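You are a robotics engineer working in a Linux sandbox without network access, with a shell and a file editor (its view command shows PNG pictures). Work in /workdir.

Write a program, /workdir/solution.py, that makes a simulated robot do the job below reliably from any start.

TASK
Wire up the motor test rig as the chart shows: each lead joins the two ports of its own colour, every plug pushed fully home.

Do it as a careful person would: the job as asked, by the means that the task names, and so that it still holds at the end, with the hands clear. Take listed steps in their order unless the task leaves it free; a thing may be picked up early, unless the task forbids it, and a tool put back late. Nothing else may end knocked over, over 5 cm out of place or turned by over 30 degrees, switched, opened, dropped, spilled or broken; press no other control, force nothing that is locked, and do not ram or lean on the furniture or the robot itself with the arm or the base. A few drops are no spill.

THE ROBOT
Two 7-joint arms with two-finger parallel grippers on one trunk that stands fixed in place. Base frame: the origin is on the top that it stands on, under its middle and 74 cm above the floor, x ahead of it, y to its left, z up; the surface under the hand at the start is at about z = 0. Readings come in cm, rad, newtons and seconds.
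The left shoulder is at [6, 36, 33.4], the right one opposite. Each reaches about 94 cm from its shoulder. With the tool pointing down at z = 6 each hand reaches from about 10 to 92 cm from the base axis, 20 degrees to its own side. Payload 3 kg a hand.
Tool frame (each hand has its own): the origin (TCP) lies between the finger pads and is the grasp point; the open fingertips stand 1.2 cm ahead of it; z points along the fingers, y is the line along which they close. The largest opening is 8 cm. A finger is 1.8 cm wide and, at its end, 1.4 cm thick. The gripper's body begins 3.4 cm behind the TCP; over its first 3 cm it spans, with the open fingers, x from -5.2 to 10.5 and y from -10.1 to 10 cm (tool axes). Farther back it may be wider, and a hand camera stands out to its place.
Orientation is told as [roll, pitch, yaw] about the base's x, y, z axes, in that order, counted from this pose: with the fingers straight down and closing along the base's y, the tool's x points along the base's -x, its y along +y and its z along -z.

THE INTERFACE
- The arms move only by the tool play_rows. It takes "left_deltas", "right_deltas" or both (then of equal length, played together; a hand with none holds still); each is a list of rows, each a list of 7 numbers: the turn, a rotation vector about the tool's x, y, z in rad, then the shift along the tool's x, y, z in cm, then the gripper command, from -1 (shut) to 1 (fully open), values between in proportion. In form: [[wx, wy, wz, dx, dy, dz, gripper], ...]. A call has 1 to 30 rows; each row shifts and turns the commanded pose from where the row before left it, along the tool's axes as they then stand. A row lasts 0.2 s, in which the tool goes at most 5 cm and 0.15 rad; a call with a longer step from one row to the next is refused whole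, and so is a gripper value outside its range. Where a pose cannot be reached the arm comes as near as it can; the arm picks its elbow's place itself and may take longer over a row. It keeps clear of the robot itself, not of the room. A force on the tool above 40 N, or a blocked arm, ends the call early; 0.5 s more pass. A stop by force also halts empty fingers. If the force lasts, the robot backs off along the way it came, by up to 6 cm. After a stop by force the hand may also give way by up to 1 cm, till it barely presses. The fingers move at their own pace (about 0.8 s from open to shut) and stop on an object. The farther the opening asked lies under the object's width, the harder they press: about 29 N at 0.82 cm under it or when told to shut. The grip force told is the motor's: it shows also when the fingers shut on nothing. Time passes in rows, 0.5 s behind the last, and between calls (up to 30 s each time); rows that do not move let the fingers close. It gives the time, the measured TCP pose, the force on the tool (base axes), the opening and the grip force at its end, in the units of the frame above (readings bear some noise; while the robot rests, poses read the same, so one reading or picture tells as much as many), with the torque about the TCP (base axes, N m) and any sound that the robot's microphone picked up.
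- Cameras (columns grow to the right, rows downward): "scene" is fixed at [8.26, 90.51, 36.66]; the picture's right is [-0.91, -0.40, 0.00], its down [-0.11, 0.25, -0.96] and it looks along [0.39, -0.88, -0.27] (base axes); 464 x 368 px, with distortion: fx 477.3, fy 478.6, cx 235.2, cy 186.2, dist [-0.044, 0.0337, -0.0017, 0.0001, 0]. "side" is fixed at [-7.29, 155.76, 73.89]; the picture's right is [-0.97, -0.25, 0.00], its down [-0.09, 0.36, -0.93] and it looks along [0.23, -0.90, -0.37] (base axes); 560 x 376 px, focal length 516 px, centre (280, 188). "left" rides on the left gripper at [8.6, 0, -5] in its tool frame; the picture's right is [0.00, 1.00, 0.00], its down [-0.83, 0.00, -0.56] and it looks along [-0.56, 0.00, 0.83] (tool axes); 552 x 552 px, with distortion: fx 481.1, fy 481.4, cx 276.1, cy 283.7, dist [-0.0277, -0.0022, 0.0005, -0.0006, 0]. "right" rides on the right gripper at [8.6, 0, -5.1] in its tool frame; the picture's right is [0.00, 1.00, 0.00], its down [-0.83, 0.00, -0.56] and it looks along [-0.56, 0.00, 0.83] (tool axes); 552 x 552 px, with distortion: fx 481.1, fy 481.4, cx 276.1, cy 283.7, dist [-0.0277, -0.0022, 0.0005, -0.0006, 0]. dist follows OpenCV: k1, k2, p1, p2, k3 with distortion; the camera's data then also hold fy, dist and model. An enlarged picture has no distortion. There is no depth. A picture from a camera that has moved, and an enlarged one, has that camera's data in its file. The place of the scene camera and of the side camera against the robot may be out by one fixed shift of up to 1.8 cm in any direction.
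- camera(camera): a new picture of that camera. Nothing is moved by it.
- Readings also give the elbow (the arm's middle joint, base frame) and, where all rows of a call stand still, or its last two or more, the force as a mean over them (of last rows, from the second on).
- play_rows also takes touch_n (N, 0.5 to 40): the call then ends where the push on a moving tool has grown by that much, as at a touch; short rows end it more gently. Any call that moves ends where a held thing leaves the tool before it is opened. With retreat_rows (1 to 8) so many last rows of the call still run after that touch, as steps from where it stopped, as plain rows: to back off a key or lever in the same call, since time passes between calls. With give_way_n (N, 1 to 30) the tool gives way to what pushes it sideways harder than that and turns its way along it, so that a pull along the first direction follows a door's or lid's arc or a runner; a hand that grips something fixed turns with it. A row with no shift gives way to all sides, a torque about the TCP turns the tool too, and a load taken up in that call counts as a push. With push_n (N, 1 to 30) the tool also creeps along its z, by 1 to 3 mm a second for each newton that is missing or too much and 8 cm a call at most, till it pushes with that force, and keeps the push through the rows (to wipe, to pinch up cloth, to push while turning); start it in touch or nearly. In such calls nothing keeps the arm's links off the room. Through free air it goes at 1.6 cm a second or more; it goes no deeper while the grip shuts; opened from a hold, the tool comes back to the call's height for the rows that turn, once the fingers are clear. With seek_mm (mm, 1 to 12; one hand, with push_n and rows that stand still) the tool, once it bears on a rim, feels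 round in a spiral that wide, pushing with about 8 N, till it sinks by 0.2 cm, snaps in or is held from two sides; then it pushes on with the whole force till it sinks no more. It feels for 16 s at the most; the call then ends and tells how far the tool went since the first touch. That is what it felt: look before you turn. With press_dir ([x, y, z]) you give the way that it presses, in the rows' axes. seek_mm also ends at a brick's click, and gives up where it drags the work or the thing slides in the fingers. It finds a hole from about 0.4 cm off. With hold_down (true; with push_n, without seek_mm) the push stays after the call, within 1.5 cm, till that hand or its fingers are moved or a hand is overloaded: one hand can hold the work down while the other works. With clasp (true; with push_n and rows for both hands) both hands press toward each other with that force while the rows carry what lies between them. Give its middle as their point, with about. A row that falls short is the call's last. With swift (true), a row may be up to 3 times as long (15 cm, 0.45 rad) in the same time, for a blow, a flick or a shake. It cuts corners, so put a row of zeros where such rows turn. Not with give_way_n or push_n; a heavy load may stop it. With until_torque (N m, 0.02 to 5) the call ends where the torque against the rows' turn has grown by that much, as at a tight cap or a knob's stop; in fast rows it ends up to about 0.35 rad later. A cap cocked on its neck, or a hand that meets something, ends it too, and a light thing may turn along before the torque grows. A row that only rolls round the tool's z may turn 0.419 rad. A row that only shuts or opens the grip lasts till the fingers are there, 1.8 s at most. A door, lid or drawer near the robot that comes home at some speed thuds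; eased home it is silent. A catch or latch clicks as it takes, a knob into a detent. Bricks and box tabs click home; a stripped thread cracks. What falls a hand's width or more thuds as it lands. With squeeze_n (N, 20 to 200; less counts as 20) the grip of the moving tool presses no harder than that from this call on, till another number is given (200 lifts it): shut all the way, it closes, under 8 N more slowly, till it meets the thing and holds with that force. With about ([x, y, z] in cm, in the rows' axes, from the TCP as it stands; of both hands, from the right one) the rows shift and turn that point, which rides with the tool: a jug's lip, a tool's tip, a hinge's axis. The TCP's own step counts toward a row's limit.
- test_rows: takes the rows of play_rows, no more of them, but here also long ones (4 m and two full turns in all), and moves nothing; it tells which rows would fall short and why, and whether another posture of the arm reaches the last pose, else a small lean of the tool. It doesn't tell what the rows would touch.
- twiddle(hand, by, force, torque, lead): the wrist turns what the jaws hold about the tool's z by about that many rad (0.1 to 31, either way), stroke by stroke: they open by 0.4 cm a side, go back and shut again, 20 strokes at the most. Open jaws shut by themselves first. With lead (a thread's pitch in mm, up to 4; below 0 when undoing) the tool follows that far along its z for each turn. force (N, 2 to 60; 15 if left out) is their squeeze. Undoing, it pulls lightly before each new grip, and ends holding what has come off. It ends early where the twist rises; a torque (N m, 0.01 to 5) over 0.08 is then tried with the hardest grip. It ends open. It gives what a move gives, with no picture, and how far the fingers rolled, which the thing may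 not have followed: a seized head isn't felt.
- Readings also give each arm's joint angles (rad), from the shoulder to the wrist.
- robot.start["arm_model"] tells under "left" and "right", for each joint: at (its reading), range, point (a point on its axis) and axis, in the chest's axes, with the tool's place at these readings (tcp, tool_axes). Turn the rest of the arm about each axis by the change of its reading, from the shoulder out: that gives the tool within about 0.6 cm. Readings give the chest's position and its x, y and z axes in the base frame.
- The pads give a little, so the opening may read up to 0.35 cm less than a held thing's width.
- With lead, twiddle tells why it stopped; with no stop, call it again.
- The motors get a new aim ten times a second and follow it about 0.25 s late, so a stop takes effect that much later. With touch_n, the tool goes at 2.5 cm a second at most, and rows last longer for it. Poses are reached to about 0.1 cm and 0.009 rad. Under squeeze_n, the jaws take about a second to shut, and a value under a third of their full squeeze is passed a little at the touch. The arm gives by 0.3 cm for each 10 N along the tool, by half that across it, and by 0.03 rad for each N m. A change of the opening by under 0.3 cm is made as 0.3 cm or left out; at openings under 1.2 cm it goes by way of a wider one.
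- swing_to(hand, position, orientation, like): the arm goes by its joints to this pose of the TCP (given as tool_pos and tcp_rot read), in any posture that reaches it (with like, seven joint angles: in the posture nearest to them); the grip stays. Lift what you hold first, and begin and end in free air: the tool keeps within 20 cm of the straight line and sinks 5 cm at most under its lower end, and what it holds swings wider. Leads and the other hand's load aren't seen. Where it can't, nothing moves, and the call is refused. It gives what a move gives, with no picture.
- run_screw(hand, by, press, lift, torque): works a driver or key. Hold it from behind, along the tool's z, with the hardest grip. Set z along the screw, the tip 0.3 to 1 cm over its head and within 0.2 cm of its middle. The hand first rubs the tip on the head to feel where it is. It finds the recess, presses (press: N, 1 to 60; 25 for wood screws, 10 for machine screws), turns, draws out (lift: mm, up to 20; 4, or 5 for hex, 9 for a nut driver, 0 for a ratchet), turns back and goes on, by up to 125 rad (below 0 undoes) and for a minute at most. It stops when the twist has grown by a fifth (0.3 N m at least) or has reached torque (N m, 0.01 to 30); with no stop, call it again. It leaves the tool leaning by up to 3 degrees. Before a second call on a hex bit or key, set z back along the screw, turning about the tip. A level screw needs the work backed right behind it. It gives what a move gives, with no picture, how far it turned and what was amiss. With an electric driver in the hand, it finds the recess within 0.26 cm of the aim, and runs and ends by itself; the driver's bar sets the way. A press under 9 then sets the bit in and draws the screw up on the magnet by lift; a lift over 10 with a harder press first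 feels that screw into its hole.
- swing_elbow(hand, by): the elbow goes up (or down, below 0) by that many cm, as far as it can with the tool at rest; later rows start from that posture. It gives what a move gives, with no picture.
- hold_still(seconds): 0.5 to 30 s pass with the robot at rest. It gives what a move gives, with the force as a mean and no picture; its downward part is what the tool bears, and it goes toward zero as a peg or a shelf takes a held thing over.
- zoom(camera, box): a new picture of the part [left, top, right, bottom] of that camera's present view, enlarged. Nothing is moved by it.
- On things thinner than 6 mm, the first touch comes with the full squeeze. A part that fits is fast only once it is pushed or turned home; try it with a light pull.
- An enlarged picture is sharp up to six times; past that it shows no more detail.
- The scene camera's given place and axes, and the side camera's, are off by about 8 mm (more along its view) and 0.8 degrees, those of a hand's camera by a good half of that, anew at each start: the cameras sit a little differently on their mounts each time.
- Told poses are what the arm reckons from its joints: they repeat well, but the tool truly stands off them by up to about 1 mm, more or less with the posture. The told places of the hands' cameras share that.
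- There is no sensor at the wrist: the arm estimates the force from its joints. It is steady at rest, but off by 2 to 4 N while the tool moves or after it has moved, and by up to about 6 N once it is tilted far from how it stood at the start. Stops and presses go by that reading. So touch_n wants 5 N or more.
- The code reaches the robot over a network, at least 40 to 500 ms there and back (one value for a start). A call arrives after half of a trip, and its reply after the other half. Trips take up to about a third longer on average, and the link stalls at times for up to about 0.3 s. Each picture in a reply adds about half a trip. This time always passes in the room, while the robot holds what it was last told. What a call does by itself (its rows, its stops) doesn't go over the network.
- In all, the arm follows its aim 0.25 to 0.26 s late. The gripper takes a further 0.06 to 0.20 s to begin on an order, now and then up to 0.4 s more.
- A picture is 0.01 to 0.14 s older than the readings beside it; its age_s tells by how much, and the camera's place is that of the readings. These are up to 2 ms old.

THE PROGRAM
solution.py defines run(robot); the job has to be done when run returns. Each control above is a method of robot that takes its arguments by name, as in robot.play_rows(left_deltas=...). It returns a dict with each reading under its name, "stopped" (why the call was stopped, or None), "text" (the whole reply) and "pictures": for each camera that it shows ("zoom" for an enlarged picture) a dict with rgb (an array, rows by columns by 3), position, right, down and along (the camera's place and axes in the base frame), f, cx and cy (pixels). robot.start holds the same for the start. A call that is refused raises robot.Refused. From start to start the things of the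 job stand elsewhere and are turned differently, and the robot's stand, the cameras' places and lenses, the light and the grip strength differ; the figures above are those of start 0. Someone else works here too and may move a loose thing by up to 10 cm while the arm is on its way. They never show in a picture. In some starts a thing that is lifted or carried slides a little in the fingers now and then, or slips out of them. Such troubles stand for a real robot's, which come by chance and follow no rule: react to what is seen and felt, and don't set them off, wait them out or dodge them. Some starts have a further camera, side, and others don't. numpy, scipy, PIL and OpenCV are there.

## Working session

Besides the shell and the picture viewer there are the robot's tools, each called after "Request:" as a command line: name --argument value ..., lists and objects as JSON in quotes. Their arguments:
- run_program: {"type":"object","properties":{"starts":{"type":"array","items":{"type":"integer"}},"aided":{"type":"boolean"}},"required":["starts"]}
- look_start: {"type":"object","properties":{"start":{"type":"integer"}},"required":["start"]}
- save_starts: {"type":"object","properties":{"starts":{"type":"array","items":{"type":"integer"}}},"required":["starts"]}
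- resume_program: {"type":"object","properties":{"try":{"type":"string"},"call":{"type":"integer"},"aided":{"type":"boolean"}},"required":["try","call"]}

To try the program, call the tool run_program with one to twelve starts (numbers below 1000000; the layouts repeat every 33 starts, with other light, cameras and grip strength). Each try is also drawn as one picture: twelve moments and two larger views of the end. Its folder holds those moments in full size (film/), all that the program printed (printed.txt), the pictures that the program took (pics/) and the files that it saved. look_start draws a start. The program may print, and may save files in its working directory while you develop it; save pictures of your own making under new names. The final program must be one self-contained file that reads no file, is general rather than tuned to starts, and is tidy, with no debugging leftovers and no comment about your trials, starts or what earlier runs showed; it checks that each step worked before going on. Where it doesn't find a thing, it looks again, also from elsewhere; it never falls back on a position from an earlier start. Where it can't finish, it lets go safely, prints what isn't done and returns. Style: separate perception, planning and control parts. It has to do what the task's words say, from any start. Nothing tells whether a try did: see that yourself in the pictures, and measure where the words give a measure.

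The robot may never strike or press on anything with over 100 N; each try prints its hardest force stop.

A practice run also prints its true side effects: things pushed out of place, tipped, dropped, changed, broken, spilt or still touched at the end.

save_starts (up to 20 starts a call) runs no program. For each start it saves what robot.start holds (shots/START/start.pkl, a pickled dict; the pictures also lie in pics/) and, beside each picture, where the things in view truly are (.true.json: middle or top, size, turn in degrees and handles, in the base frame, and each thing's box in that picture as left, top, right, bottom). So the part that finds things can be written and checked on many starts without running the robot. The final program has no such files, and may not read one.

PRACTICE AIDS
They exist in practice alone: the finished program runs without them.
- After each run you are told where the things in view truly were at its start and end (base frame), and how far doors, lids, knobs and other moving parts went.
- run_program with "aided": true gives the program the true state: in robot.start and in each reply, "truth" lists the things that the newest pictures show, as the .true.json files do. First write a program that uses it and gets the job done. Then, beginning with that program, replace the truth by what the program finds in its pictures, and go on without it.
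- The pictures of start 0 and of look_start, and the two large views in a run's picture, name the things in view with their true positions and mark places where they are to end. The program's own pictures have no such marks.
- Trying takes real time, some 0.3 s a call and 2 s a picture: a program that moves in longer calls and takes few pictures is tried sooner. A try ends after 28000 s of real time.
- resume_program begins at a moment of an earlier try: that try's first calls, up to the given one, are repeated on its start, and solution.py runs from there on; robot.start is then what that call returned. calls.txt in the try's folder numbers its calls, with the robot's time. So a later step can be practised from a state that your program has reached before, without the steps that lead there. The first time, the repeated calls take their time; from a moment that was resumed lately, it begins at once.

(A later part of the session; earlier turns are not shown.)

View /workdir/dev/m0.png

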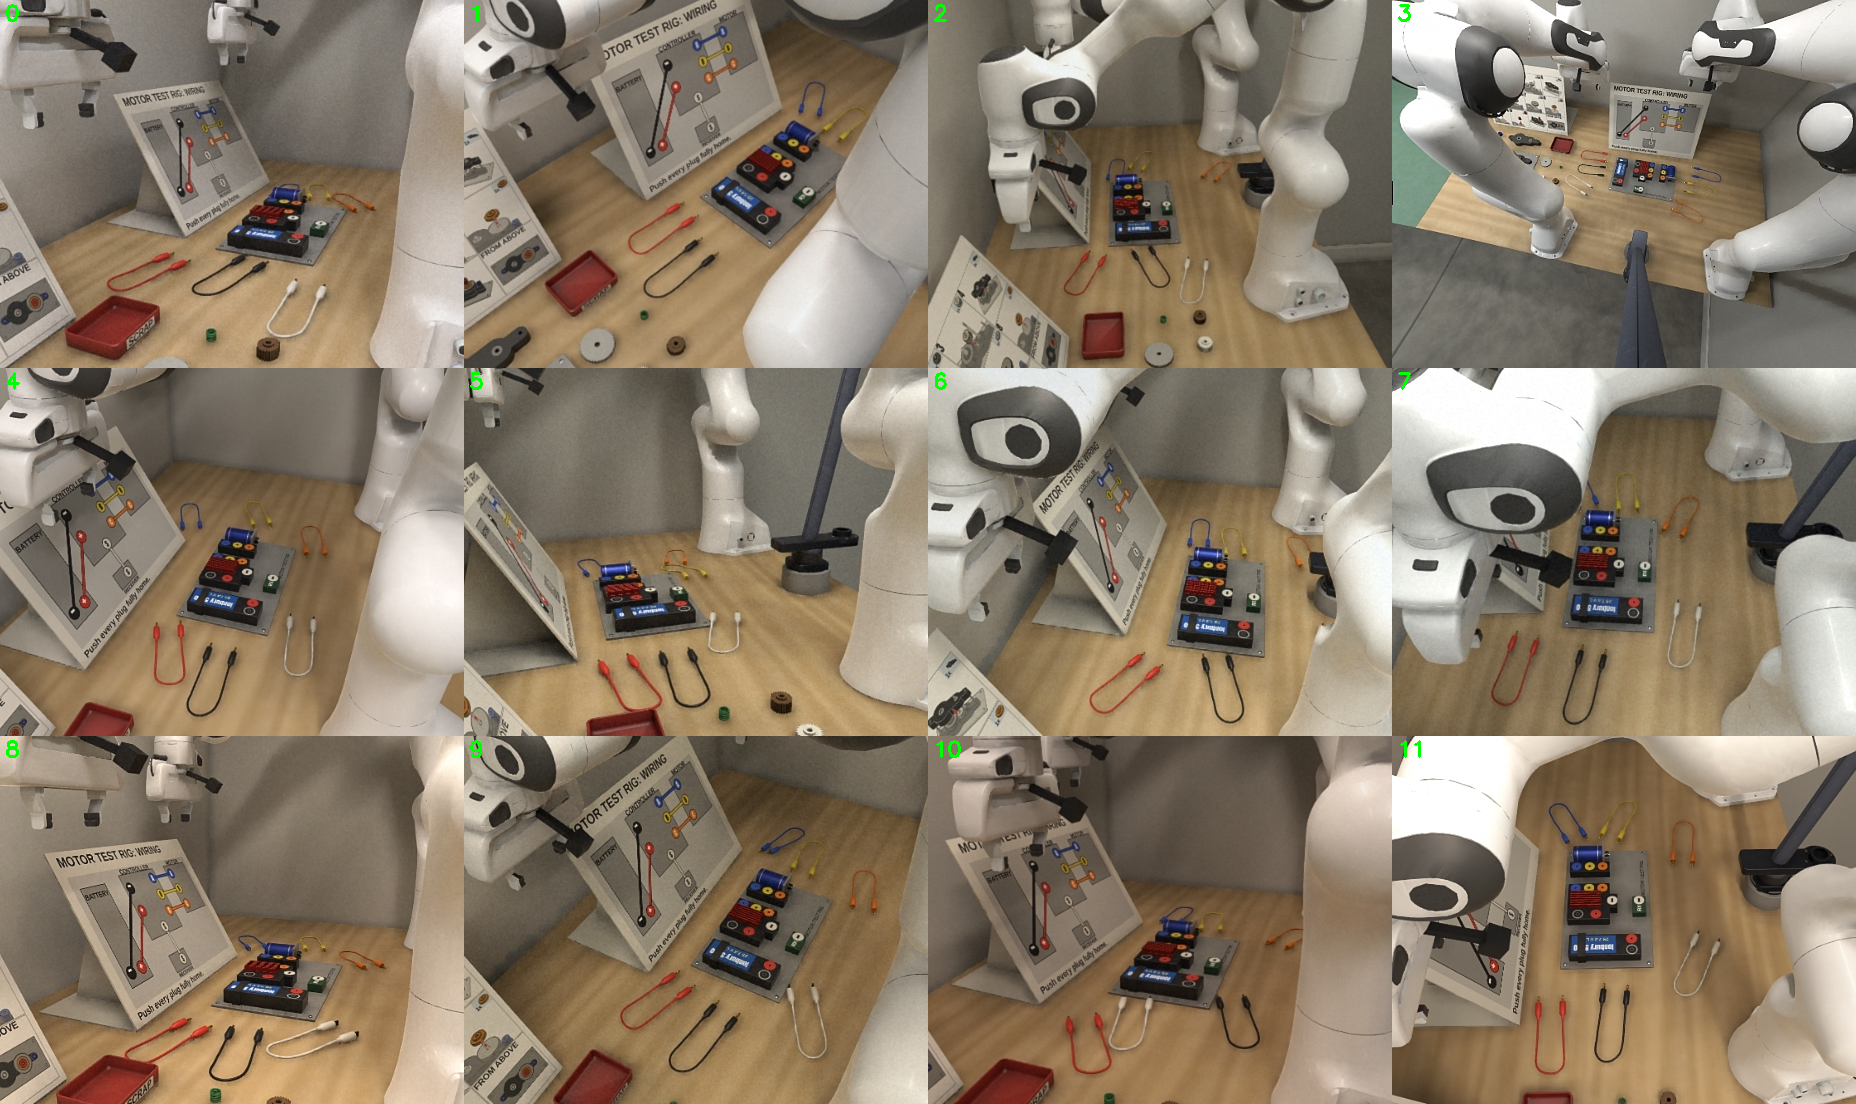

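```bash
cd /workdir; cat > dev/base.py <<'E'
import numpy as np, cv2, pickle, time
from scipy.spatial.transform import Rotation as Rot
R0=np.diag([-1.,1,-1])
def rpy2R(r): return Rot.from_euler('xyz',r).as_matrix()@R0
def R2rpy(R): return Rot.from_matrix(R@R0).as_euler('xyz')
class Arm:
    def __init__(s,robot,name):
        s.r=robot; s.n=name; s.last=robot.start; s.g=1.0
    def pose(s): return np.array(s.last[s.n+'_tool_pos'],float),rpy2R(s.last[s.n+'_tcp_rot'])
    def rows(s,p0,R0_,p,R,g,step=4.0,rstep=0.13):
        rv=Rot.from_matrix(R0_.T@R).as_rotvec()
        n=int(max(1,np.ceil(np.linalg.norm(p-p0)/step),np.ceil(np.linalg.norm(rv)/rstep)))
        out=[];Rc=R0_
        for i in range(n):
            out.append([*map(float,rv/n),*map(float,Rc.T@(p-p0)/n),g])
            Rc=Rc@Rot.from_rotvec(rv/n).as_matrix()
        return out
    def go(s,p,R,g=None,step=4.0,rstep=0.13,**kw):
        if g is not None: s.g=g
        p0,Rr=s.pose()
        rows=s.rows(p0,Rr,np.array(p,float),R,s.g,step,rstep)
        for i in range(0,len(rows),30):
            s.last=s.r.play_rows(**{s.n+'_deltas':rows[i:i+30]},**kw)
        return s.last
E
cat dev/base.py > solution.py; cat >> solution.py <<'E'
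def run(robot):
    L=Arm(robot,'left'); Rr=Arm(robot,'right')
    Rr.go([45,-30,32],rpy2R([0,0,0]))
    print(Rr.last['text'], list(Rr.last['pictures']))
    L.last=Rr.last
    R=rpy2R([0,0.594,0])
    cam=np.array([8.6,0,-5])
    for k,c in enumerate([[35,25,38],[33,3,38],[36,3,24]]):
        r=L.go(np.array(c)-R@cam,R)
        print(r['text'], list(r['pictures']))
        r=robot.camera(camera='left')
        print(r['text'])
    for box in ([100,100,284,284],[184,184,368,368],[0,0,552,552],[276,276,552,552],[0,276,276,552],[276,0,552,276],[0,0,276,276]):
        r=robot.zoom(camera='left',box=box)
        print(r['text'],{a:(b if a!='rgb' else b.shape) for a,b in r['pictures']['zoom'].items()})
    r=L.go(np.array([24,28,18])-R@cam,R)
    r=robot.camera(camera='left')
    r=robot.zoom(camera='left',box=[138,138,414,414])
    r=L.go(np.array([35,22,18])-R@cam,R)
    r=robot.camera(camera='left')
    r=robot.zoom(camera='left',box=[138,138,414,414])
    L.go([40,35,30],rpy2R([0,0,0]))
    r=Rr.go(np.array([33,-17,22])-R@cam,R)
    r=robot.camera(camera='right')
    r=robot.zoom(camera='right',box=[138,138,414,414])
E
```

```text
(no output)
```

Request:
run_program --starts '[0]' --aided true

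```text
start 0: the program ran to its end; ended at 18 s after 24 calls; force stops 0; side effects: none; picture: runs/004_start0/film.png
truly, at the start (base frame, cm): red lead middle [49.9, 33.1, 0.3]; red plug middle [45.2, 26.7, 0.6], turned 162.0 degrees; red plug middle [49.3, 25.2, 0.6], turned 162.0 degrees; black lead middle [37.0, 29.1, 0.3]; black plug middle [32.7, 22.3, 0.6], turned 165.0 degrees; black plug middle [37.0, 21.1, 0.6], turned 166.0 degrees; blue lead middle [42.1, -22.8, 0.3]; yellow lead middle [35.1, -25.2, 0.3]; yellow plug middle [30.8, -18.5, 0.6], turned -162.0 degrees; yellow plug middle [35.0, -17.2, 0.6], turned -162.0 degrees; orange lead middle [27.0, -19.9, 0.3]; orange plug middle [20.6, -15.2, 0.6], turned -140.0 degrees; orange plug middle [24.0, -12.4, 0.6], turned -140.0 degrees; white lead middle [23.7, 34.5, 0.3]; white plug middle [21.5, 27.1, 0.6], turned -129.0 degrees; white plug middle [25.9, 27.1, 0.6], turned -163.0 degrees
truly, at the end (base frame, cm): red lead middle [49.9, 33.1, 0.3]; red plug middle [45.2, 26.7, 0.6], turned 162.0 degrees; red plug middle [49.3, 25.2, 0.6], turned 162.0 degrees; black lead middle [37.0, 29.1, 0.3]; black plug middle [32.7, 22.3, 0.6], turned 165.0 degrees; black plug middle [37.0, 21.1, 0.6], turned 166.0 degrees; blue lead middle [42.1, -22.8, 0.3]; blue plug middle [39.4, -15.3, 0.6], turned -174.0 degrees; blue plug middle [43.7, -15.0, 0.6], turned -174.0 degrees; yellow lead middle [35.1, -25.2, 0.3]; yellow plug middle [30.8, -18.5, 0.6], turned -162.0 degrees; yellow plug middle [35.0, -17.2, 0.6], turned -162.0 degrees; orange lead middle [27.0, -19.9, 0.3]; orange plug middle [20.6, -15.2, 0.6], turned -140.0 degrees; orange plug middle [24.0, -12.4, 0.6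], turned -140.0 degrees; white lead middle [23.7, 34.5, 0.3]
 0.6, -0.2]
right_moment: [-0.08, -0.09, 0.1]
right_grip_width: 8.0
right_grasp_force: 0.1
right_joint angles: [0.201, -0.459, -0.045, 2.571, -0.023, 1.028, 0.171]
right_elbow: [-0.39, -37.69, 65.38]
left joints allow a turn about the tool's z of: [5.061, -1.571]
chest position: [0.01, 0.0, 33.41]
chest axes: [[1.0, 0.0, 0.0], [0.0, 1.0, 0.0], [0.0, 0.0, 1.0]] []
taken
2.98 times; it has an f, cx and cy of its own {'position': array([35.92,  2.9 , 23.85]), 'right': array([ 9.e-04,  1.e+00, -1.e-03]), 'down': array([ 1.0e+00, -9.0e-04, -2.7e-03]), 'along': array([-0.0027, -0.001 , -1.    ]), 'f': 1431.8, 'cx': 528.2, 'cy': 550.9, 'age_s': 0.037, 'rgb': (552, 552, 3)}
2.99 times; it has an f, cx and cy of its own {'position': array([35.89,  2.91, 23.87]), 'right': array([ 8.0e-04,  1.0e+00, -1.3e-03]), 'down': array([ 1.0e+00, -8.0e-04, -2.1e-03]), 'along': array([-0.0021, -0.0013, -1.    ]), 'f': 1439.7, 'cx': 276.1, 'cy': 299.2, 'age_s': 0.032, 'rgb': (552, 552, 3)}
0.98 times; it has an f, cx and cy of its own {'position': array([35.89,  2.91, 23.87]), 'right': array([ 7.0e-04,  1.0e+00, -1.4e-03]), 'down': array([ 1.0e+00, -7.0e-04, -1.9e-03]), 'along': array([-0.0019, -0.0014, -1.    ]), 'f': 470.9, 'cx': 275.6, 'cy': 284.1, 'age_s': 0.042, 'rgb': (552, 552, 3)}
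1.96 times; it has an f, cx and cy of its own {'position': array([35.89,  2.91, 23.87]), 'right': array([ 7.0e-04,  1.0e+00, -1.4e-03]), 'down': array([ 1.0e+00, -7.0e-04, -1.7e-03]), 'along': array([-0.0017, -0.0014, -1.    ]), 'f': 942.8, 'cx': 0.1, 'cy': 15.8, 'age_s': 0.041, 'rgb': (552, 552, 3)}
1.96 times; it has an f, cx and cy of its own {'position': array([35.89,  2.91, 23.87]), 'right': array([ 6.0e-04,  1.0e+00, -1.4e-03]), 'down': array([ 1.0e+00, -6.0e-04, -1.6e-03]), 'along': array([-0.0016, -0.0014, -1.    ]), 'f': 945.1, 'cx': 551.9, 'cy': 15.5, 'age_s': 0.027, 'rgb': (552, 552, 3)}
1.95 times; it has an f, cx and cy of its own {'position': array([35.89,  2.91, 23.87]), 'right': array([ 6.0e-04,  1.0e+00, -1.4e-03]), 'down': array([ 1.0e+00, -6.0e-04, -1.6e-03]), 'along': array([-0.0016, -0.0014, -1.    ]), 'f': 940.3, 'cx': 0.1, 'cy': 566.8, 'age_s': 0.027, 'rgb': (552, 552, 3)}
1.96 times; it has an f, cx and cy of its own {'position': array([35.89,  2.91, 23.88]), 'right': array([ 6.0e-04,  1.0e+00, -1.4e-03]), 'down': array([ 1.0e+00, -6.0e-04, -1.5e-03]), 'along': array([-0.0015, -0.0014, -1.    ]), 'f': 942.0, 'cx': 551.7, 'cy': 567.0, 'age_s': 0.047, 'rgb': (552, 552, 3)}
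```

```bash
cd /workdir; ls -R runs/004_start0; cat runs/004_start0/printed.txt | head -90; cat runs/004_start0/calls.txt | cut -c1-200
```

```text
runs/004_start0:
calls.txt
film
film.png
pics
printed.txt
solution.py

runs/004_start0/film:
00_0s.png
01_0s.png
02_6s.png
03_6s.png
04_6s.png
05_11s.png
06_11s.png
07_18s.png
08_18s.png
09_18s.png
10_18s.png
11_18s.png

runs/004_start0/pics:
000_left.json
000_left.png
000_right.json
000_right.png
000_scene.json
000_scene.png
000_side.json
000_side.png
003_left.json
003_left.png
006_left.json
006_left.png
008_left.json
008_left.png
009_zoom.json
009_zoom.png
010_zoom.json
010_zoom.png
011_zoom.json
011_zoom.png
012_zoom.json
012_zoom.png
013_zoom.json
013_zoom.png
014_zoom.json
014_zoom.png
015_zoom.json
015_zoom.png
018_left.json
018_left.png
019_zoom.json
019_zoom.png
021_left.json
021_left.png
022_zoom.json
022_zoom.png
026_right.json
026_right.png
027_zoom.json
027_zoom.png
t: 1.6
left_tool_pos: [51.22, 43.36, 27.41]
left_tcp_rot: [0.0, 0.002, 0.0]
left_ft_force: [0.3, -0.5, 1.2]
left_moment: [0.06, 0.05, 0.0]
left_grip_width: 8.0
left_grasp_force: 0.0
left_joint angles: [-0.164, -0.192, 0.003, 2.447, 0.002, 0.888, -0.162]
left_elbow: [8.09, 36.3, 66.02]
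right_tool_pos: [44.96, -30.01, 31.96]
right_tcp_rot: [0.004, -0.003, 0.002]
right_ft_force: [0.8, 0.5, 0.4]
right_moment: [-0.03, -0.06, 0.13]
right_grip_width: 8.0
right_grasp_force: 0.0
right_joint angles: [0.201, -0.461, -0.047, 2.573, -0.021, 1.025, 0.168]
right_elbow: [-0.5, -37.7, 65.41]
right joints allow a turn about the tool's z of: [2.793, -4.712]
chest position: [0.01, 0.0, 33.41]
chest axes: [[1.0, -0.0001, 0.0], [0.0001, 1.0, 0.0], [0.0, 0.0, 1.0]] []
t: 3.4
left_tool_pos: [39.34, 24.97, 29.1]
left_tcp_rot: [0.007, 0.588, 0.001]
left_ft_force: [2.3, 1.7, 0.4]
left_moment: [-0.29, 0.32, 0.09]
left_grip_width: 8.0
left_grasp_force: 0.1
left_joint angles: [0.023, -0.185, 0.215, 2.349, 0.155, 1.552, 0.173]
left_elbow: [8.12, 34.19, 65.9]
right_tool_pos: [44.97, -30.0, 31.96]
right_tcp_rot: [0.0, -0.002, 0.001]
right_ft_force: [0.9, 0.4, 0.4]
right_moment: [-0.03, -0.04, 0.11]
right_grip_width: 8.0
right_grasp_force: 0.0
right_joint angles: [0.201, -0.459, -0.045, 2.571, -0.023, 1.028, 0.171]
right_elbow: [-0.39, -37.69, 65.38]
left joints allow a turn about the tool's z of: [3.84, -1.92]
chest position: [0.01, 0.0, 33.41]
chest axes: [[1.0, 0.0, 0.0], [0.0, 1.0, 0.0], [0.0, 0.0, 1.0]] []
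taken
t: 6.0
left_tool_pos: [37.48, 3.07, 29.19]
left_tcp_rot: [-0.002, 0.599, 0.0]
left_ft_force: [0.2, 1.4, 1.6]
left_moment: [-0.3, 0.04, 0.1]
left_grip_width: 8.0
left_grasp_force: 0.1
left_joint angles: [0.232, 0.056, 0.429, 2.098, 0.335, 1.487, 0.553]
left_elbow: [14.21, 30.5, 64.5]
right_tool_pos: [44.97, -29.98, 31.96]
right_tcp_rot: [0.0, -0.002, 0.001]
right_ft_force: [0.7, 0.6, -0.1]
right_moment: [-0.12, -0.1, 0.09]
right_grip_width: 8.0
right_grasp_force: 0.0
right_joint angles: [0.201, -0.459, -0.045, 2.569, -0.023, 1.028, 0.171]
right_elbow: [-0.39, -37.69, 65.38]
left joints allow a turn about the tool's z of: [4.189, -1.396]
chest position: [0.01, 0.0, 33.41]
chest axes: [[1.0, 0.0, 0.0], [0.0, 1.0, 0.0], [0.0, 0.0, 1.0]] []
taken
t: 7.5
left_tool_pos: [40.23, 2.96, 14.93]
left_tcp_rot: [-0.002, 0.6, -0.002]
left_ft_force: [1.1, 0.9, 1.2]
left_moment: [-0.29, -0.02, 0.06]
left_grip_width: 8.0
left_grasp_force: 0.1
left_joint angles: [0.258, 0.356, 0.398, 2.119, 0.241, 1.189, 0.518]
left_elbow: [22.69, 28.28, 60.4]
right_tool_pos: [44.97, -29.99, 31.96]
right_tcp_rot: [0.0, -0.002, 0.001]
right_ft_force: [0.6, 0.6, -0.2]
right_moment: [-0.08, -0.09, 0.1]
right_grip_width: 8.0
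right_grasp_force: 0.1
right_joint angles: [0.201, -0.459, -0.045, 2.571, -0.023, 1.028, 0.171]
right_elbow: [-0.39, -37.69, 65.38]
left joints allow a turn about the tool's z of: [5.061, -1.571]
chest position: [0.01, 0.0, 33.41]
chest axes: [[1.0, 0.0, 0.0], [0.0, 1.0, 0.0], [0.0, 0.0, 1.0]] []
taken
2.98 times; it has an f, cx and cy of its own {'position': array([35.92,  2.9 , 23.85]), 'right': array([ 9.e-04,  1.e+00, -1.e-03]), 'down': array([ 1.0e+00, -9.0e-04, -2.7e-03]), 'along': array([-0.0027, -0.001 , -1.    ]), 'f': 1431.8, 'cx': 528.2, 'cy': 550.9, 'age_s': 0.037, 'rgb': (552, 552, 3)}
2.99 times; it has an f, cx and cy of its own {'position': array([35.89,  2.91, 23.87]), 'right': array([ 8.0e-04,  1.0e+00, -1.3e-03]), 'down': array([ 1.0e+00, -8.0e-04, -2.1e-03]), 'along': array([-0.0021, -0.0013, -1.    ]), 'f': 1439.7, 'cx': 276.1, 'cy': 299.2, 'age_s': 0.032, 'rgb': (552, 552, 3)}
0.98 times; it has an f, cx and cy of its own {'position': array([35.89,  2.91, 23.87]), 'right': array([ 7.0e-04,  1.0e+00, -1.4e-03]), 'down': array([ 1.0e+00, -7.0e-04, -1.9e-03]), 'along': array([-0.0019, -0.0014, -1.    ]), 'f': 470.9, 'cx': 275.6, 'cy': 284.1, 'age_s': 0.042, 'rgb': (552, 552, 3)}
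1.96 times; it has an f, cx and cy of its own {'position': array([35.89,  2.91, 23.87]), 'right': array([ 7.0e-04,  1.0e+00, -1.4e-03]), 'down': array([ 1.0e+00, -7.0e-04, -1.7e-03]), 'along': array([-0.0017, -0.0014, -1.    ]), 'f': 942.8, 'cx': 0.1, 'cy': 15.8, 'age_s': 0.041, 'rgb': (552, 552, 3)}
1.96 times; it has an f, cx and cy of its own {'position': array([35.89,  2.91, 23.87]), 'right': array([ 6.0e-04,  1.0e+00, -1.4e-03]), 'down': array([ 1.0e+00, -6.0e-04, -1.6e-03]), 'along': array([-0.0016, -0.0014, -1.    ]), 'f': 945.1, 'cx': 551.9, 'cy': 15.5, 'age_s': 0.027, 'rgb': (552, 552, 3)}
1.95 times; it has an f, cx and cy of its own {'position': array([35.89,  2.91, 23.87]), 'right': array([ 6.0e-04,  1.0e+00, -1.4e-03]), 'down': array([ 1.0e+00, -6.0e-04, -1.6e-03]), 'along': array([-0.0016, -0.0014, -1.    ]), 'f': 940.3, 'cx': 0.1, 'cy': 566.8, 'age_s': 0.027, 'rgb': (552, 552, 3)}
1.96 times; it has an f, cx and cy of its own {'position': array([35.89,  2.91, 23.88]), 'right': array([ 6.0e-04,  1.0e+00, -1.4e-03]), 'down': array([ 1.0e+00, -6.0e-04, -1.5e-03]), 'along': array([-0.0015, -0.0014, -1.    ]), 'f': 942.0, 'cx': 551.7, 'cy': 567.0, 'age_s': 0.047, 'rgb': (552, 552, 3)}
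1 1.6 s play_rows
2 3.4 s play_rows
3 3.4 s camera
4 6.0 s play_rows
5 6.1 s camera
6 7.5 s play_rows
7 7.5 s camera
8 7.6 s zoom
9 7.9 s zoom
10 8.0 s zoom
11 8.1 s zoom
12 8.2 s zoom
13 8.3 s zoom
14 8.4 s zoom
15 11.4 s play_rows
16 11.4 s camera
17 11.6 s zoom
18 13.1 s play_rows
19 13.2 s camera
20 13.3 s zoom
21 15.4 s play_rows
22 17.5 s play_rows
23 17.6 s camera
24 17.7 s zoom
```

View /workdir/runs/004_start0/film.png

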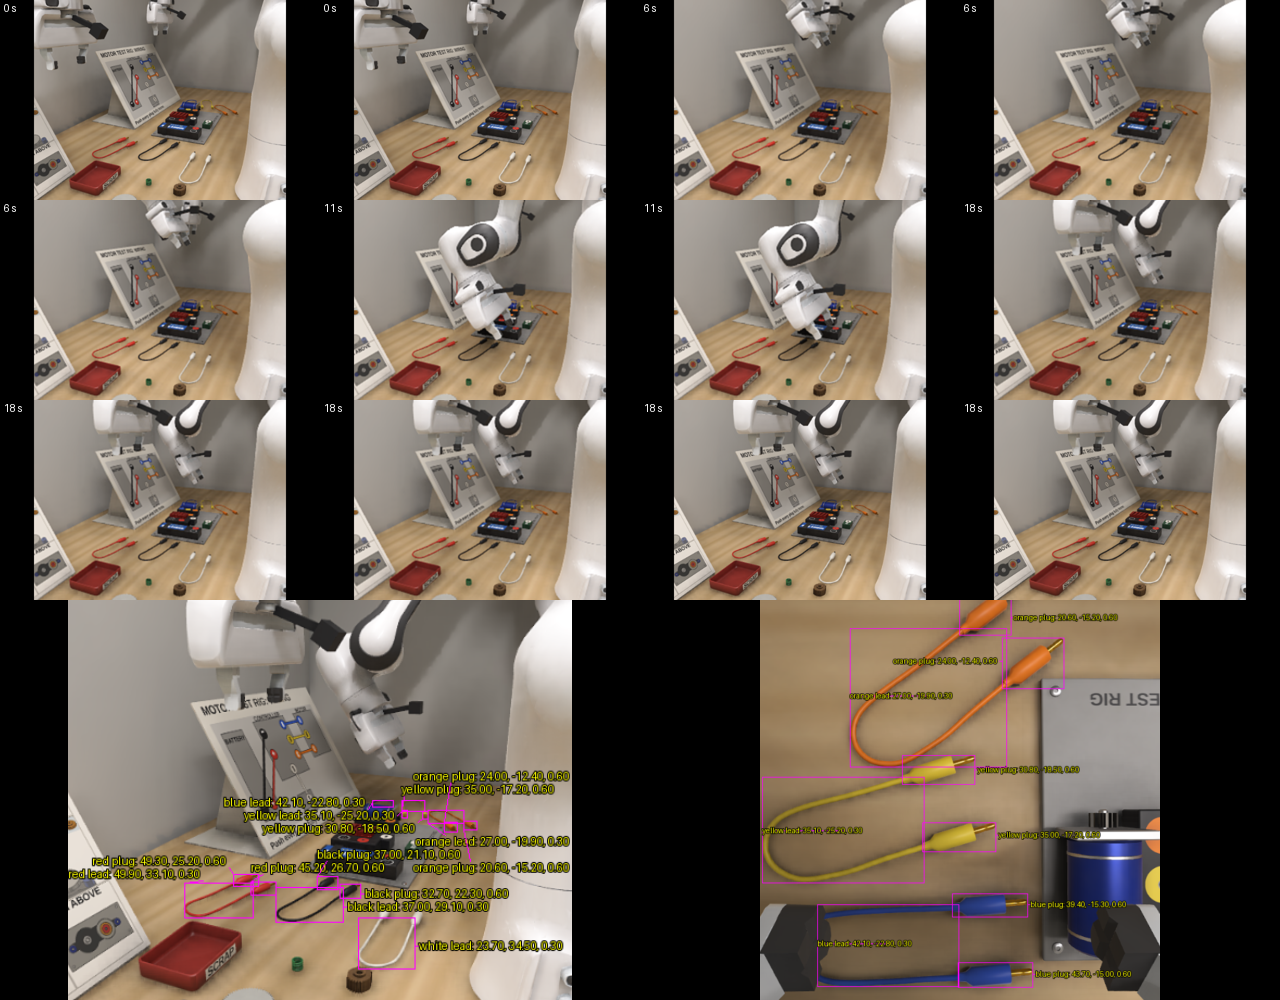

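```bash
cd /workdir; cat > dev/m.py <<'E'
import sys,cv2,numpy as np
# usage: m.py out cols files...
out=sys.argv[1];cols=int(sys.argv[2]);fs=sys.argv[3:]
ims=[]
for f in fs:
    im=cv2.imread(f); 
    s=552/max(im.shape[:2]); im=cv2.resize(im,None,fx=s,fy=s)
    c=np.zeros((552,552,3),np.uint8); c[:im.shape[0],:im.shape[1]]=im[:552,:552]
    cv2.putText(c,f.split('/')[-1][:-4],(3,15),0,0.5,(0,255,0),1); ims.append(c)
while len(ims)%cols: ims.append(ims[0]*0)
cv2.imwrite(out,np.vstack([np.hstack(ims[i:i+cols]) for i in range(0,len(ims),cols)]))
E
P=runs/004_start0/pics; python3 dev/m.py dev/a.png 3 $P/003_left.png $P/006_left.png $P/008_left.png $P/018_left.png $P/019_zoom.png $P/022_zoom.png; python3 dev/m.py dev/b.png 2 $P/015_zoom.png $P/014_zoom.png $P/013_zoom.png $P/012_zoom.png
```

```text
(no output)
```

View /workdir/dev/a.png

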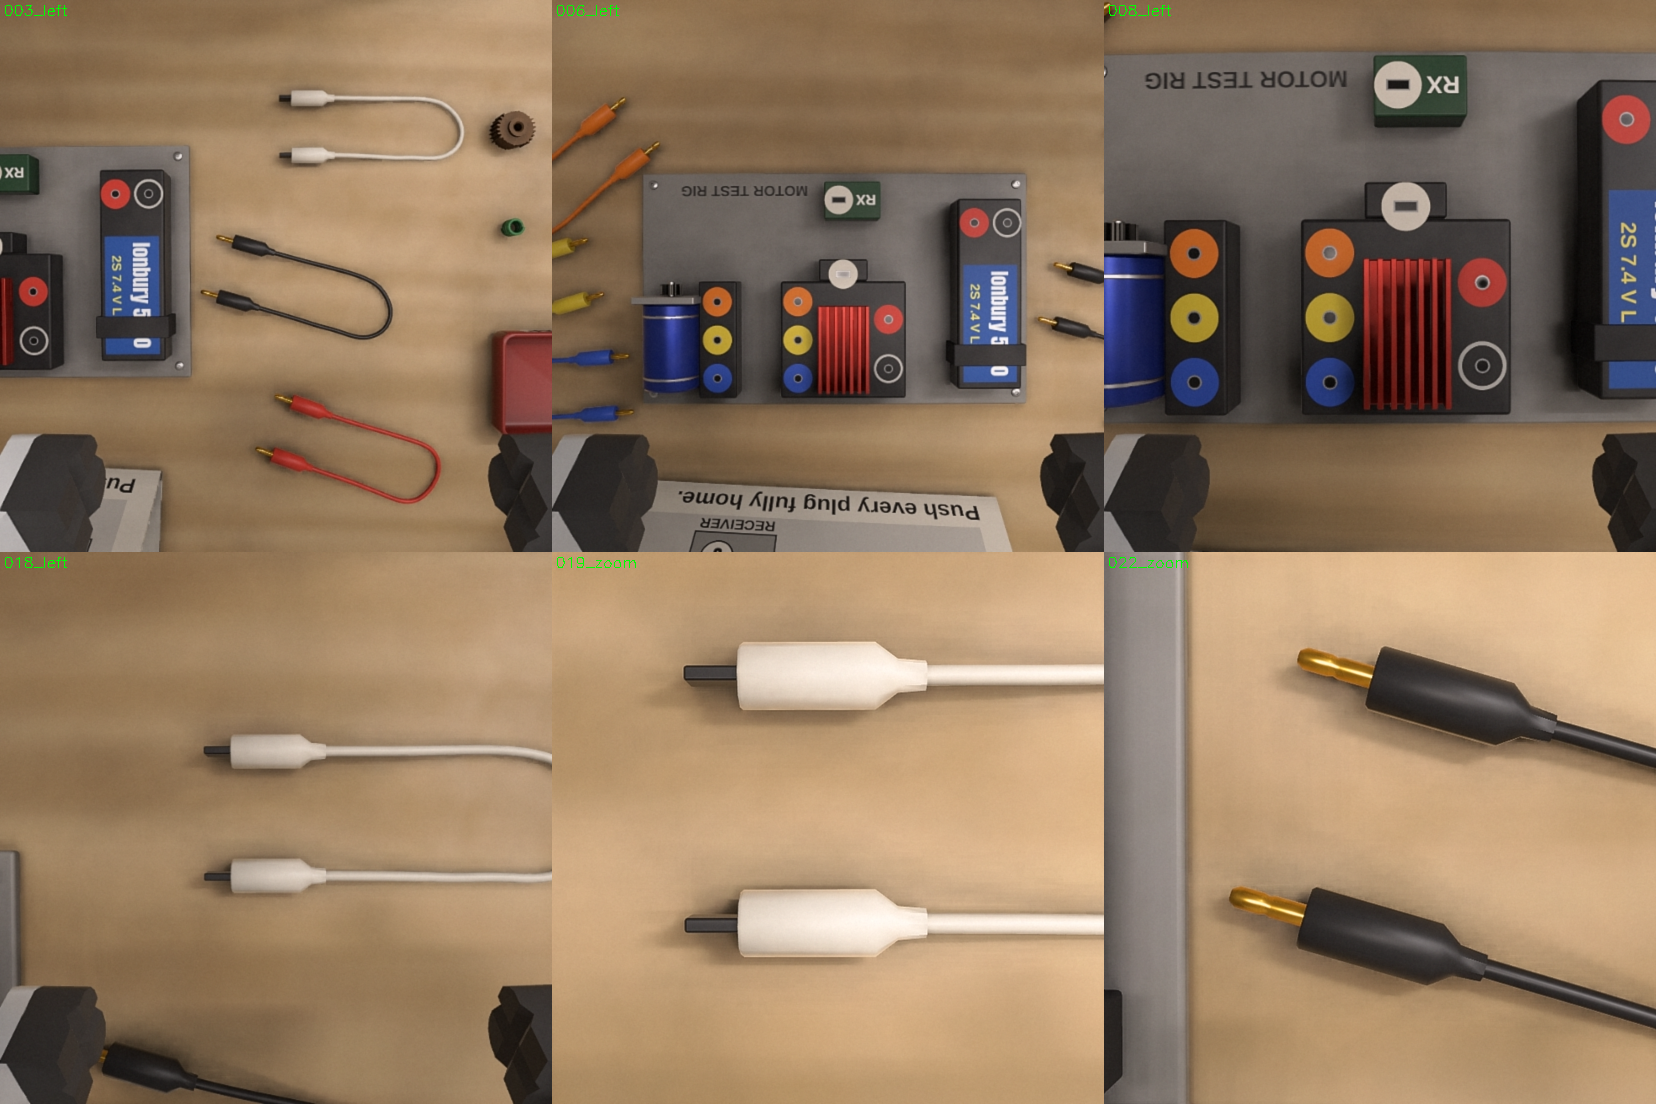

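View /workdir/dev/b.png

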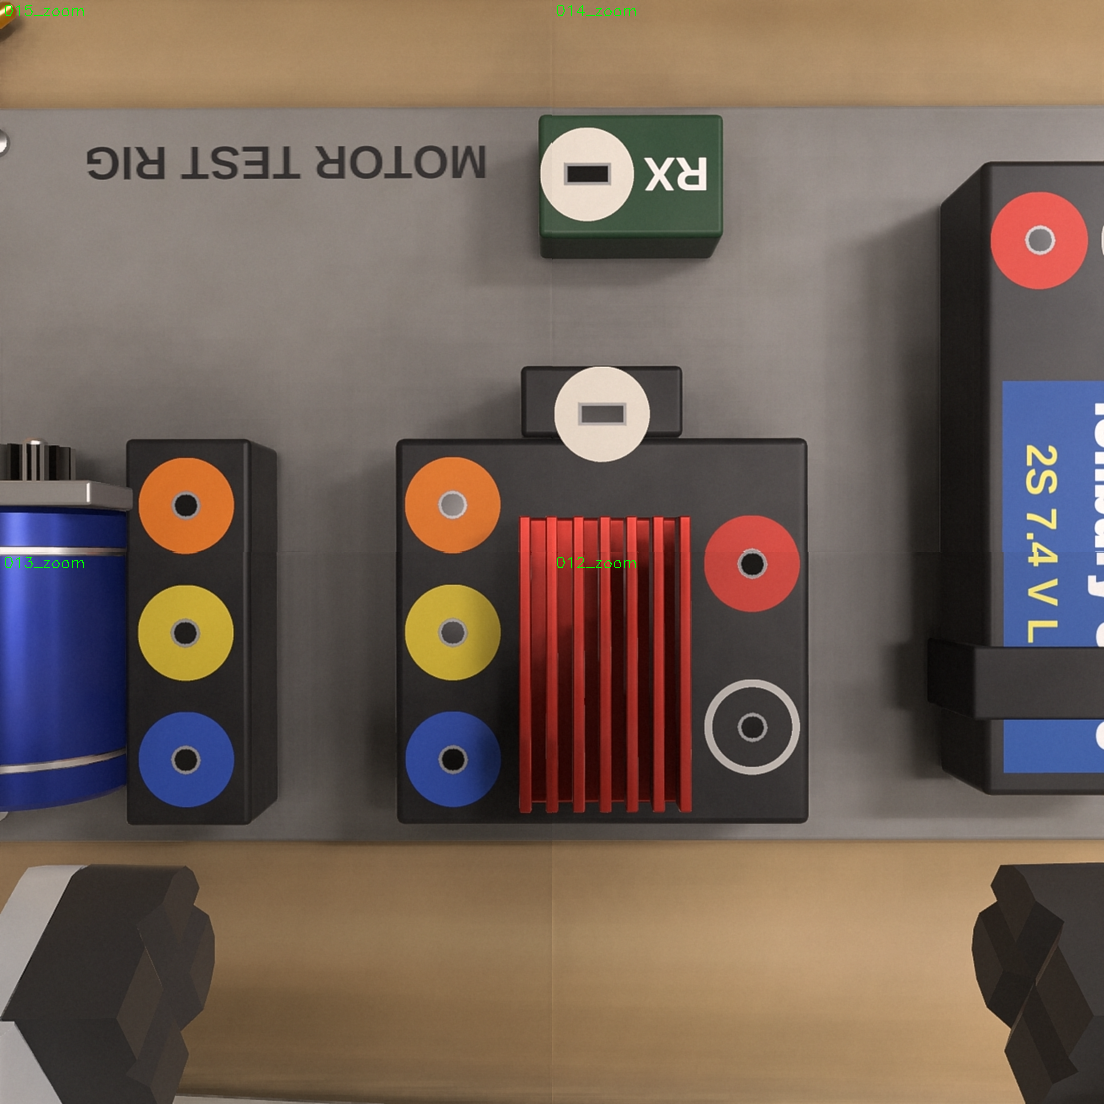

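```bash
cd /workdir; cat >> dev/base.py <<'E'
def unit(v): v=np.array(v,float); return v/np.linalg.norm(v)
def frame(z,x):
    z=unit(z); x=np.array(x,float); x=unit(x-z*(x@z)); return np.column_stack([x,np.cross(z,x),z])
CAM=np.array([8.6,0,-5]); 
RC=np.array([[0,-0.829,-0.559],[1,0,0],[0,-0.559,0.829]])  # columns: right, down, along in tool
def campose(pos,target,down):
    al=unit(np.array(target,float)-np.array(pos,float)); d=np.array(down,float); d=unit(d-al*(d@al))
    Rc=np.column_stack([np.cross(d,al),d,al]); R=Rc@RC.T
    return np.array(pos,float)-R@CAM,R
def brief(r,n):
    return f"t={r['t']} p={r[n+'_tool_pos']} rot={r[n+'_tcp_rot']} F={r[n+'_ft_force']} w={r[n+'_grip_width']} gf={r[n+'_grasp_force']} stop={r['stopped']}"
E
cat dev/base.py > solution.py; cat >> solution.py <<'E'
def run(robot):
    L=Arm(robot,'left'); Rr=Arm(robot,'right')
    a=np.array([np.cos(np.radians(252)),np.sin(np.radians(252)),0]); c=np.array([45.2,26.7,0])
    R=frame([0,0,-1],a)
    p=c+2.15*a
    r=L.go([40,30,27],R,g=-0.4); print(brief(r,'left'))
    r=L.go(p+[0,0,6],R); print(brief(r,'left'))
    r=L.go(p+[0,0,2],R,step=2); print(brief(r,'left'))
    r=L.go(p+[0,0,0.5],R,step=0.2,touch_n=6); print(brief(r,'left')); print(r['text'])
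    z=r['left_tool_pos'][2]
    r=L.go(p+[0,0,z+0.15],R); print(brief(r,'left'))
    r=L.go(p+[0,0,z+0.15],R,g=-1); print(brief(r,'left'))
    robot.camera(camera='left')
    r=L.go(p+[0,0,10],R); print(brief(r,'left'))
    robot.zoom(camera='scene',box=[60,130,290,314])
    r=L.go([33,15,30],R); print(brief(r,'left'))
    robot.camera(camera='scene')
    robot.camera(camera='side')
    R=frame([0,0,-1],[1,0,0])
    R=frame([0,0,-1],[-1,0,0])
    r=L.go([33,15,30],R); print(brief(r,'left'))
    Rr.last=r
    r=Rr.go([45,-30,35],rpy2R([0,0,0]))
    p,R2=campose([31,-25,30],[31,15,27],[0,0,1])
    r=Rr.go(p,R2); print(brief(r,'right'),p,R2rpy(R2))
    robot.camera(camera='right')
    robot.zoom(camera='right',box=[138,200,414,476])
    robot.hold_still(seconds=3)
    robot.camera(camera='right')
    robot.camera(camera='scene')
E
```

```text
(no output)
```

Request:
run_program --starts '[0]' --aided true

```text
start 0: the program ran to its end; ended at 24 s after 20 calls; force stops 0; side effects: red lead a is still touched; picture: runs/005_start0/film.png
truly, at the start (base frame, cm): red lead middle [49.9, 33.1, 0.3]; red plug middle [45.2, 26.7, 0.6], turned 162.0 degrees; red plug middle [49.3, 25.2, 0.6], turned 162.0 degrees; black lead middle [37.0, 29.1, 0.3]; black plug middle [32.7, 22.3, 0.6], turned 165.0 degrees; black plug middle [37.0, 21.1, 0.6], turned 166.0 degrees; blue lead middle [42.1, -22.8, 0.3]; yellow lead middle [35.1, -25.2, 0.3]; yellow plug middle [30.8, -18.5, 0.6], turned -162.0 degrees; yellow plug middle [35.0, -17.2, 0.6], turned -162.0 degrees; orange lead middle [27.0, -19.9, 0.3]; orange plug middle [20.6, -15.2, 0.6], turned -140.0 degrees; orange plug middle [24.0, -12.4, 0.6], turned -140.0 degrees; white lead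 middle [23.7, 34.5, 0.3]; white plug middle [21.5, 27.1, 0.6], turned -129.0 degrees; white plug middle [25.9, 27.1, 0.6], turned -163.0 degrees
truly, at the end (base frame, cm): red lead middle [42.7, 15.7, 21.1]; red plug middle [35.3, 14.9, 29.2], turned 53.0 degrees; red plug middle [43.0, 13.5, 8.8], turned 142.0 degrees; black lead middle [37.0, 29.1, 0.3]; black plug middle [32.7, 22.3, 0.6], turned 165.0 degrees; black plug middle [37.0, 21.1, 0.6], turned 166.0 degrees; blue lead middle [42.1, -22.8, 0.3]; blue plug middle [39.4, -15.3, 0.6], turned -174.0 degrees; blue plug middle [43.7, -15.0, 0.6], turned -174.0 degrees; yellow lead middle [35.1, -25.2, 0.3]; yellow plug middle [30.8, -18.5, 0.6], turned -162.0 degrees; yellow plug middle [35.0, -17.2, 0.6], turned -162.0 degrees; orange lead middle [27.0, -19.9, 0.3]; orange plug middle [20.6, -15.2, 0.6], turned -140.0 degrees; orange plug middle [24.0, -12.4, 0.6], turned -140.0 degrees; white lead middle [23.7, 34.5, 0.3]
t=2.6 p=[40.0, 29.98, 26.95] rot=[-0.003, -0.005, 1.262] F=[0.7, 1.7, 0.0] w=2.44 gf=0.2 stop=None
t=4.3 p=[44.5, 24.48, 6.02] rot=[0.002, 0.004, 1.251] F=[0.0, 0.7, 1.5] w=2.44 gf=0.1 stop=None
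t=5.5 p=[44.46, 24.7, 1.99] rot=[0.0, 0.007, 1.251] F=[0.0, 0.5, 2.2] w=2.44 gf=0.1 stop=None
t=7.3 p=[44.59, 24.68, 1.28] rot=[0.0, -0.003, 1.262] F=[-0.1, 0.5, 4.4] w=2.44 gf=0.2 stop=stopped in row 6 (left hand): the force on the tool changed by as much as was asked; the commanded pose now lies on the row's line, as far along as the tool got
t: 7.3
left_tool_pos: [44.59, 24.68, 1.28]
left_tcp_rot: [0.0, -0.003, 1.262]
left_ft_force: [-0.1, 0.5, 4.4]
left_moment: [-0.24, 0.11, 0.05]
left_grip_width: 2.44
left_grasp_force: 0.2
left_joint angles: [0.182, 0.394, 0.051, 2.653, -0.246, 0.096, 1.737]
left_elbow: [25.4, 32.0, 59.39]
right_tool_pos: [53.7, -15.19, 32.37]
right_tcp_rot: [0.0, -0.002, 0.002]
right_ft_force: [0.1, -0.6, 0.2]
right_moment: [0.06, -0.02, -0.04]
right_grip_width: 8.0
right_grasp_force: 0.1
right_joint angles: [0.311, -0.072, 0.098, 2.176, 0.009, 1.035, 0.403]
right_elbow: [11.4, -33.39, 65.5]
left joints allow a turn about the tool's z of: [6.109, -1.396]
chest position: [0.01, 0.0, 33.41]
chest axes: [[1.0, 0.0, 0.0], [0.0, 1.0, 0.0], [0.0, 0.0, 1.0]]
stopped in row 6 (left hand): the force on the tool changed by as much as was asked; the commanded pose now lies on the row's line, as far along as the tool got
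t=8.2 p=[44.48, 24.65, 1.39] rot=[0.0, -0.005, 1.253] F=[-0.2, -0.8, 1.4] w=2.44 gf=0.1 stop=None
t=9.5 p=[44.51, 24.68, 1.42] rot=[0.0, 0.007, 1.262] F=[-0.8, 0.0, 1.1] w=0.25 gf=28.8 stop=None
t=10.8 p=[44.53, 24.62, 9.99] rot=[0.003, 0.0, 1.253] F=[1.2, 0.6, -0.4] w=0.25 gf=28.8 stop=None
t=12.9 p=[32.89, 14.97, 29.99] rot=[-0.004, -0.003, 1.253] F=[1.0, 0.6, 0.8] w=0.25 gf=28.8 stop=None
t=15.7 p=[33.09, 14.95, 30.03] rot=[0.002, 0.003, 0.009] F=[0.3, 0.0, -0.2] w=0.25 gf=28.8 stop=None
t=19.9 p=[40.81, -25.7, 34.44] rot=[0.159, -0.243, 0.421] F=[1.8, 0.3, -0.3] w=8.0 gf=0.0 stop=stopped in row 6 (right hand): the arm was blocked (forearm on something outside); the commanded pose is now the measured one [ 31.         -15.74850335  33.65271116] [-3.33066907e-16 -9.02663467e-01  1.57079633e+00]
```

```bash
cd /workdir; d=$(ls -d runs/* | tail -1); cat $d/printed.txt; python3 dev/m.py dev/a.png 3 $(ls $d/pics/*.png | grep -v 000_)
```

```text
t=2.6 p=[40.0, 29.98, 26.95] rot=[-0.003, -0.005, 1.262] F=[0.7, 1.7, 0.0] w=2.44 gf=0.2 stop=None
t=4.3 p=[44.5, 24.48, 6.02] rot=[0.002, 0.004, 1.251] F=[0.0, 0.7, 1.5] w=2.44 gf=0.1 stop=None
t=5.5 p=[44.46, 24.7, 1.99] rot=[0.0, 0.007, 1.251] F=[0.0, 0.5, 2.2] w=2.44 gf=0.1 stop=None
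t=7.3 p=[44.59, 24.68, 1.28] rot=[0.0, -0.003, 1.262] F=[-0.1, 0.5, 4.4] w=2.44 gf=0.2 stop=stopped in row 6 (left hand): the force on the tool changed by as much as was asked; the commanded pose now lies on the row's line, as far along as the tool got
t: 7.3
left_tool_pos: [44.59, 24.68, 1.28]
left_tcp_rot: [0.0, -0.003, 1.262]
left_ft_force: [-0.1, 0.5, 4.4]
left_moment: [-0.24, 0.11, 0.05]
left_grip_width: 2.44
left_grasp_force: 0.2
left_joint angles: [0.182, 0.394, 0.051, 2.653, -0.246, 0.096, 1.737]
left_elbow: [25.4, 32.0, 59.39]
right_tool_pos: [53.7, -15.19, 32.37]
right_tcp_rot: [0.0, -0.002, 0.002]
right_ft_force: [0.1, -0.6, 0.2]
right_moment: [0.06, -0.02, -0.04]
right_grip_width: 8.0
right_grasp_force: 0.1
right_joint angles: [0.311, -0.072, 0.098, 2.176, 0.009, 1.035, 0.403]
right_elbow: [11.4, -33.39, 65.5]
left joints allow a turn about the tool's z of: [6.109, -1.396]
chest position: [0.01, 0.0, 33.41]
chest axes: [[1.0, 0.0, 0.0], [0.0, 1.0, 0.0], [0.0, 0.0, 1.0]]
stopped in row 6 (left hand): the force on the tool changed by as much as was asked; the commanded pose now lies on the row's line, as far along as the tool got
t=8.2 p=[44.48, 24.65, 1.39] rot=[0.0, -0.005, 1.253] F=[-0.2, -0.8, 1.4] w=2.44 gf=0.1 stop=None
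t=9.5 p=[44.51, 24.68, 1.42] rot=[0.0, 0.007, 1.262] F=[-0.8, 0.0, 1.1] w=0.25 gf=28.8 stop=None
t=10.8 p=[44.53, 24.62, 9.99] rot=[0.003, 0.0, 1.253] F=[1.2, 0.6, -0.4] w=0.25 gf=28.8 stop=None
t=12.9 p=[32.89, 14.97, 29.99] rot=[-0.004, -0.003, 1.253] F=[1.0, 0.6, 0.8] w=0.25 gf=28.8 stop=None
t=15.7 p=[33.09, 14.95, 30.03] rot=[0.002, 0.003, 0.009] F=[0.3, 0.0, -0.2] w=0.25 gf=28.8 stop=None
t=19.9 p=[40.81, -25.7, 34.44] rot=[0.159, -0.243, 0.421] F=[1.8, 0.3, -0.3] w=8.0 gf=0.0 stop=stopped in row 6 (right hand): the arm was blocked (forearm on something outside); the commanded pose is now the measured one [ 31.         -15.74850335  33.65271116] [-3.33066907e-16 -9.02663467e-01  1.57079633e+00]
```

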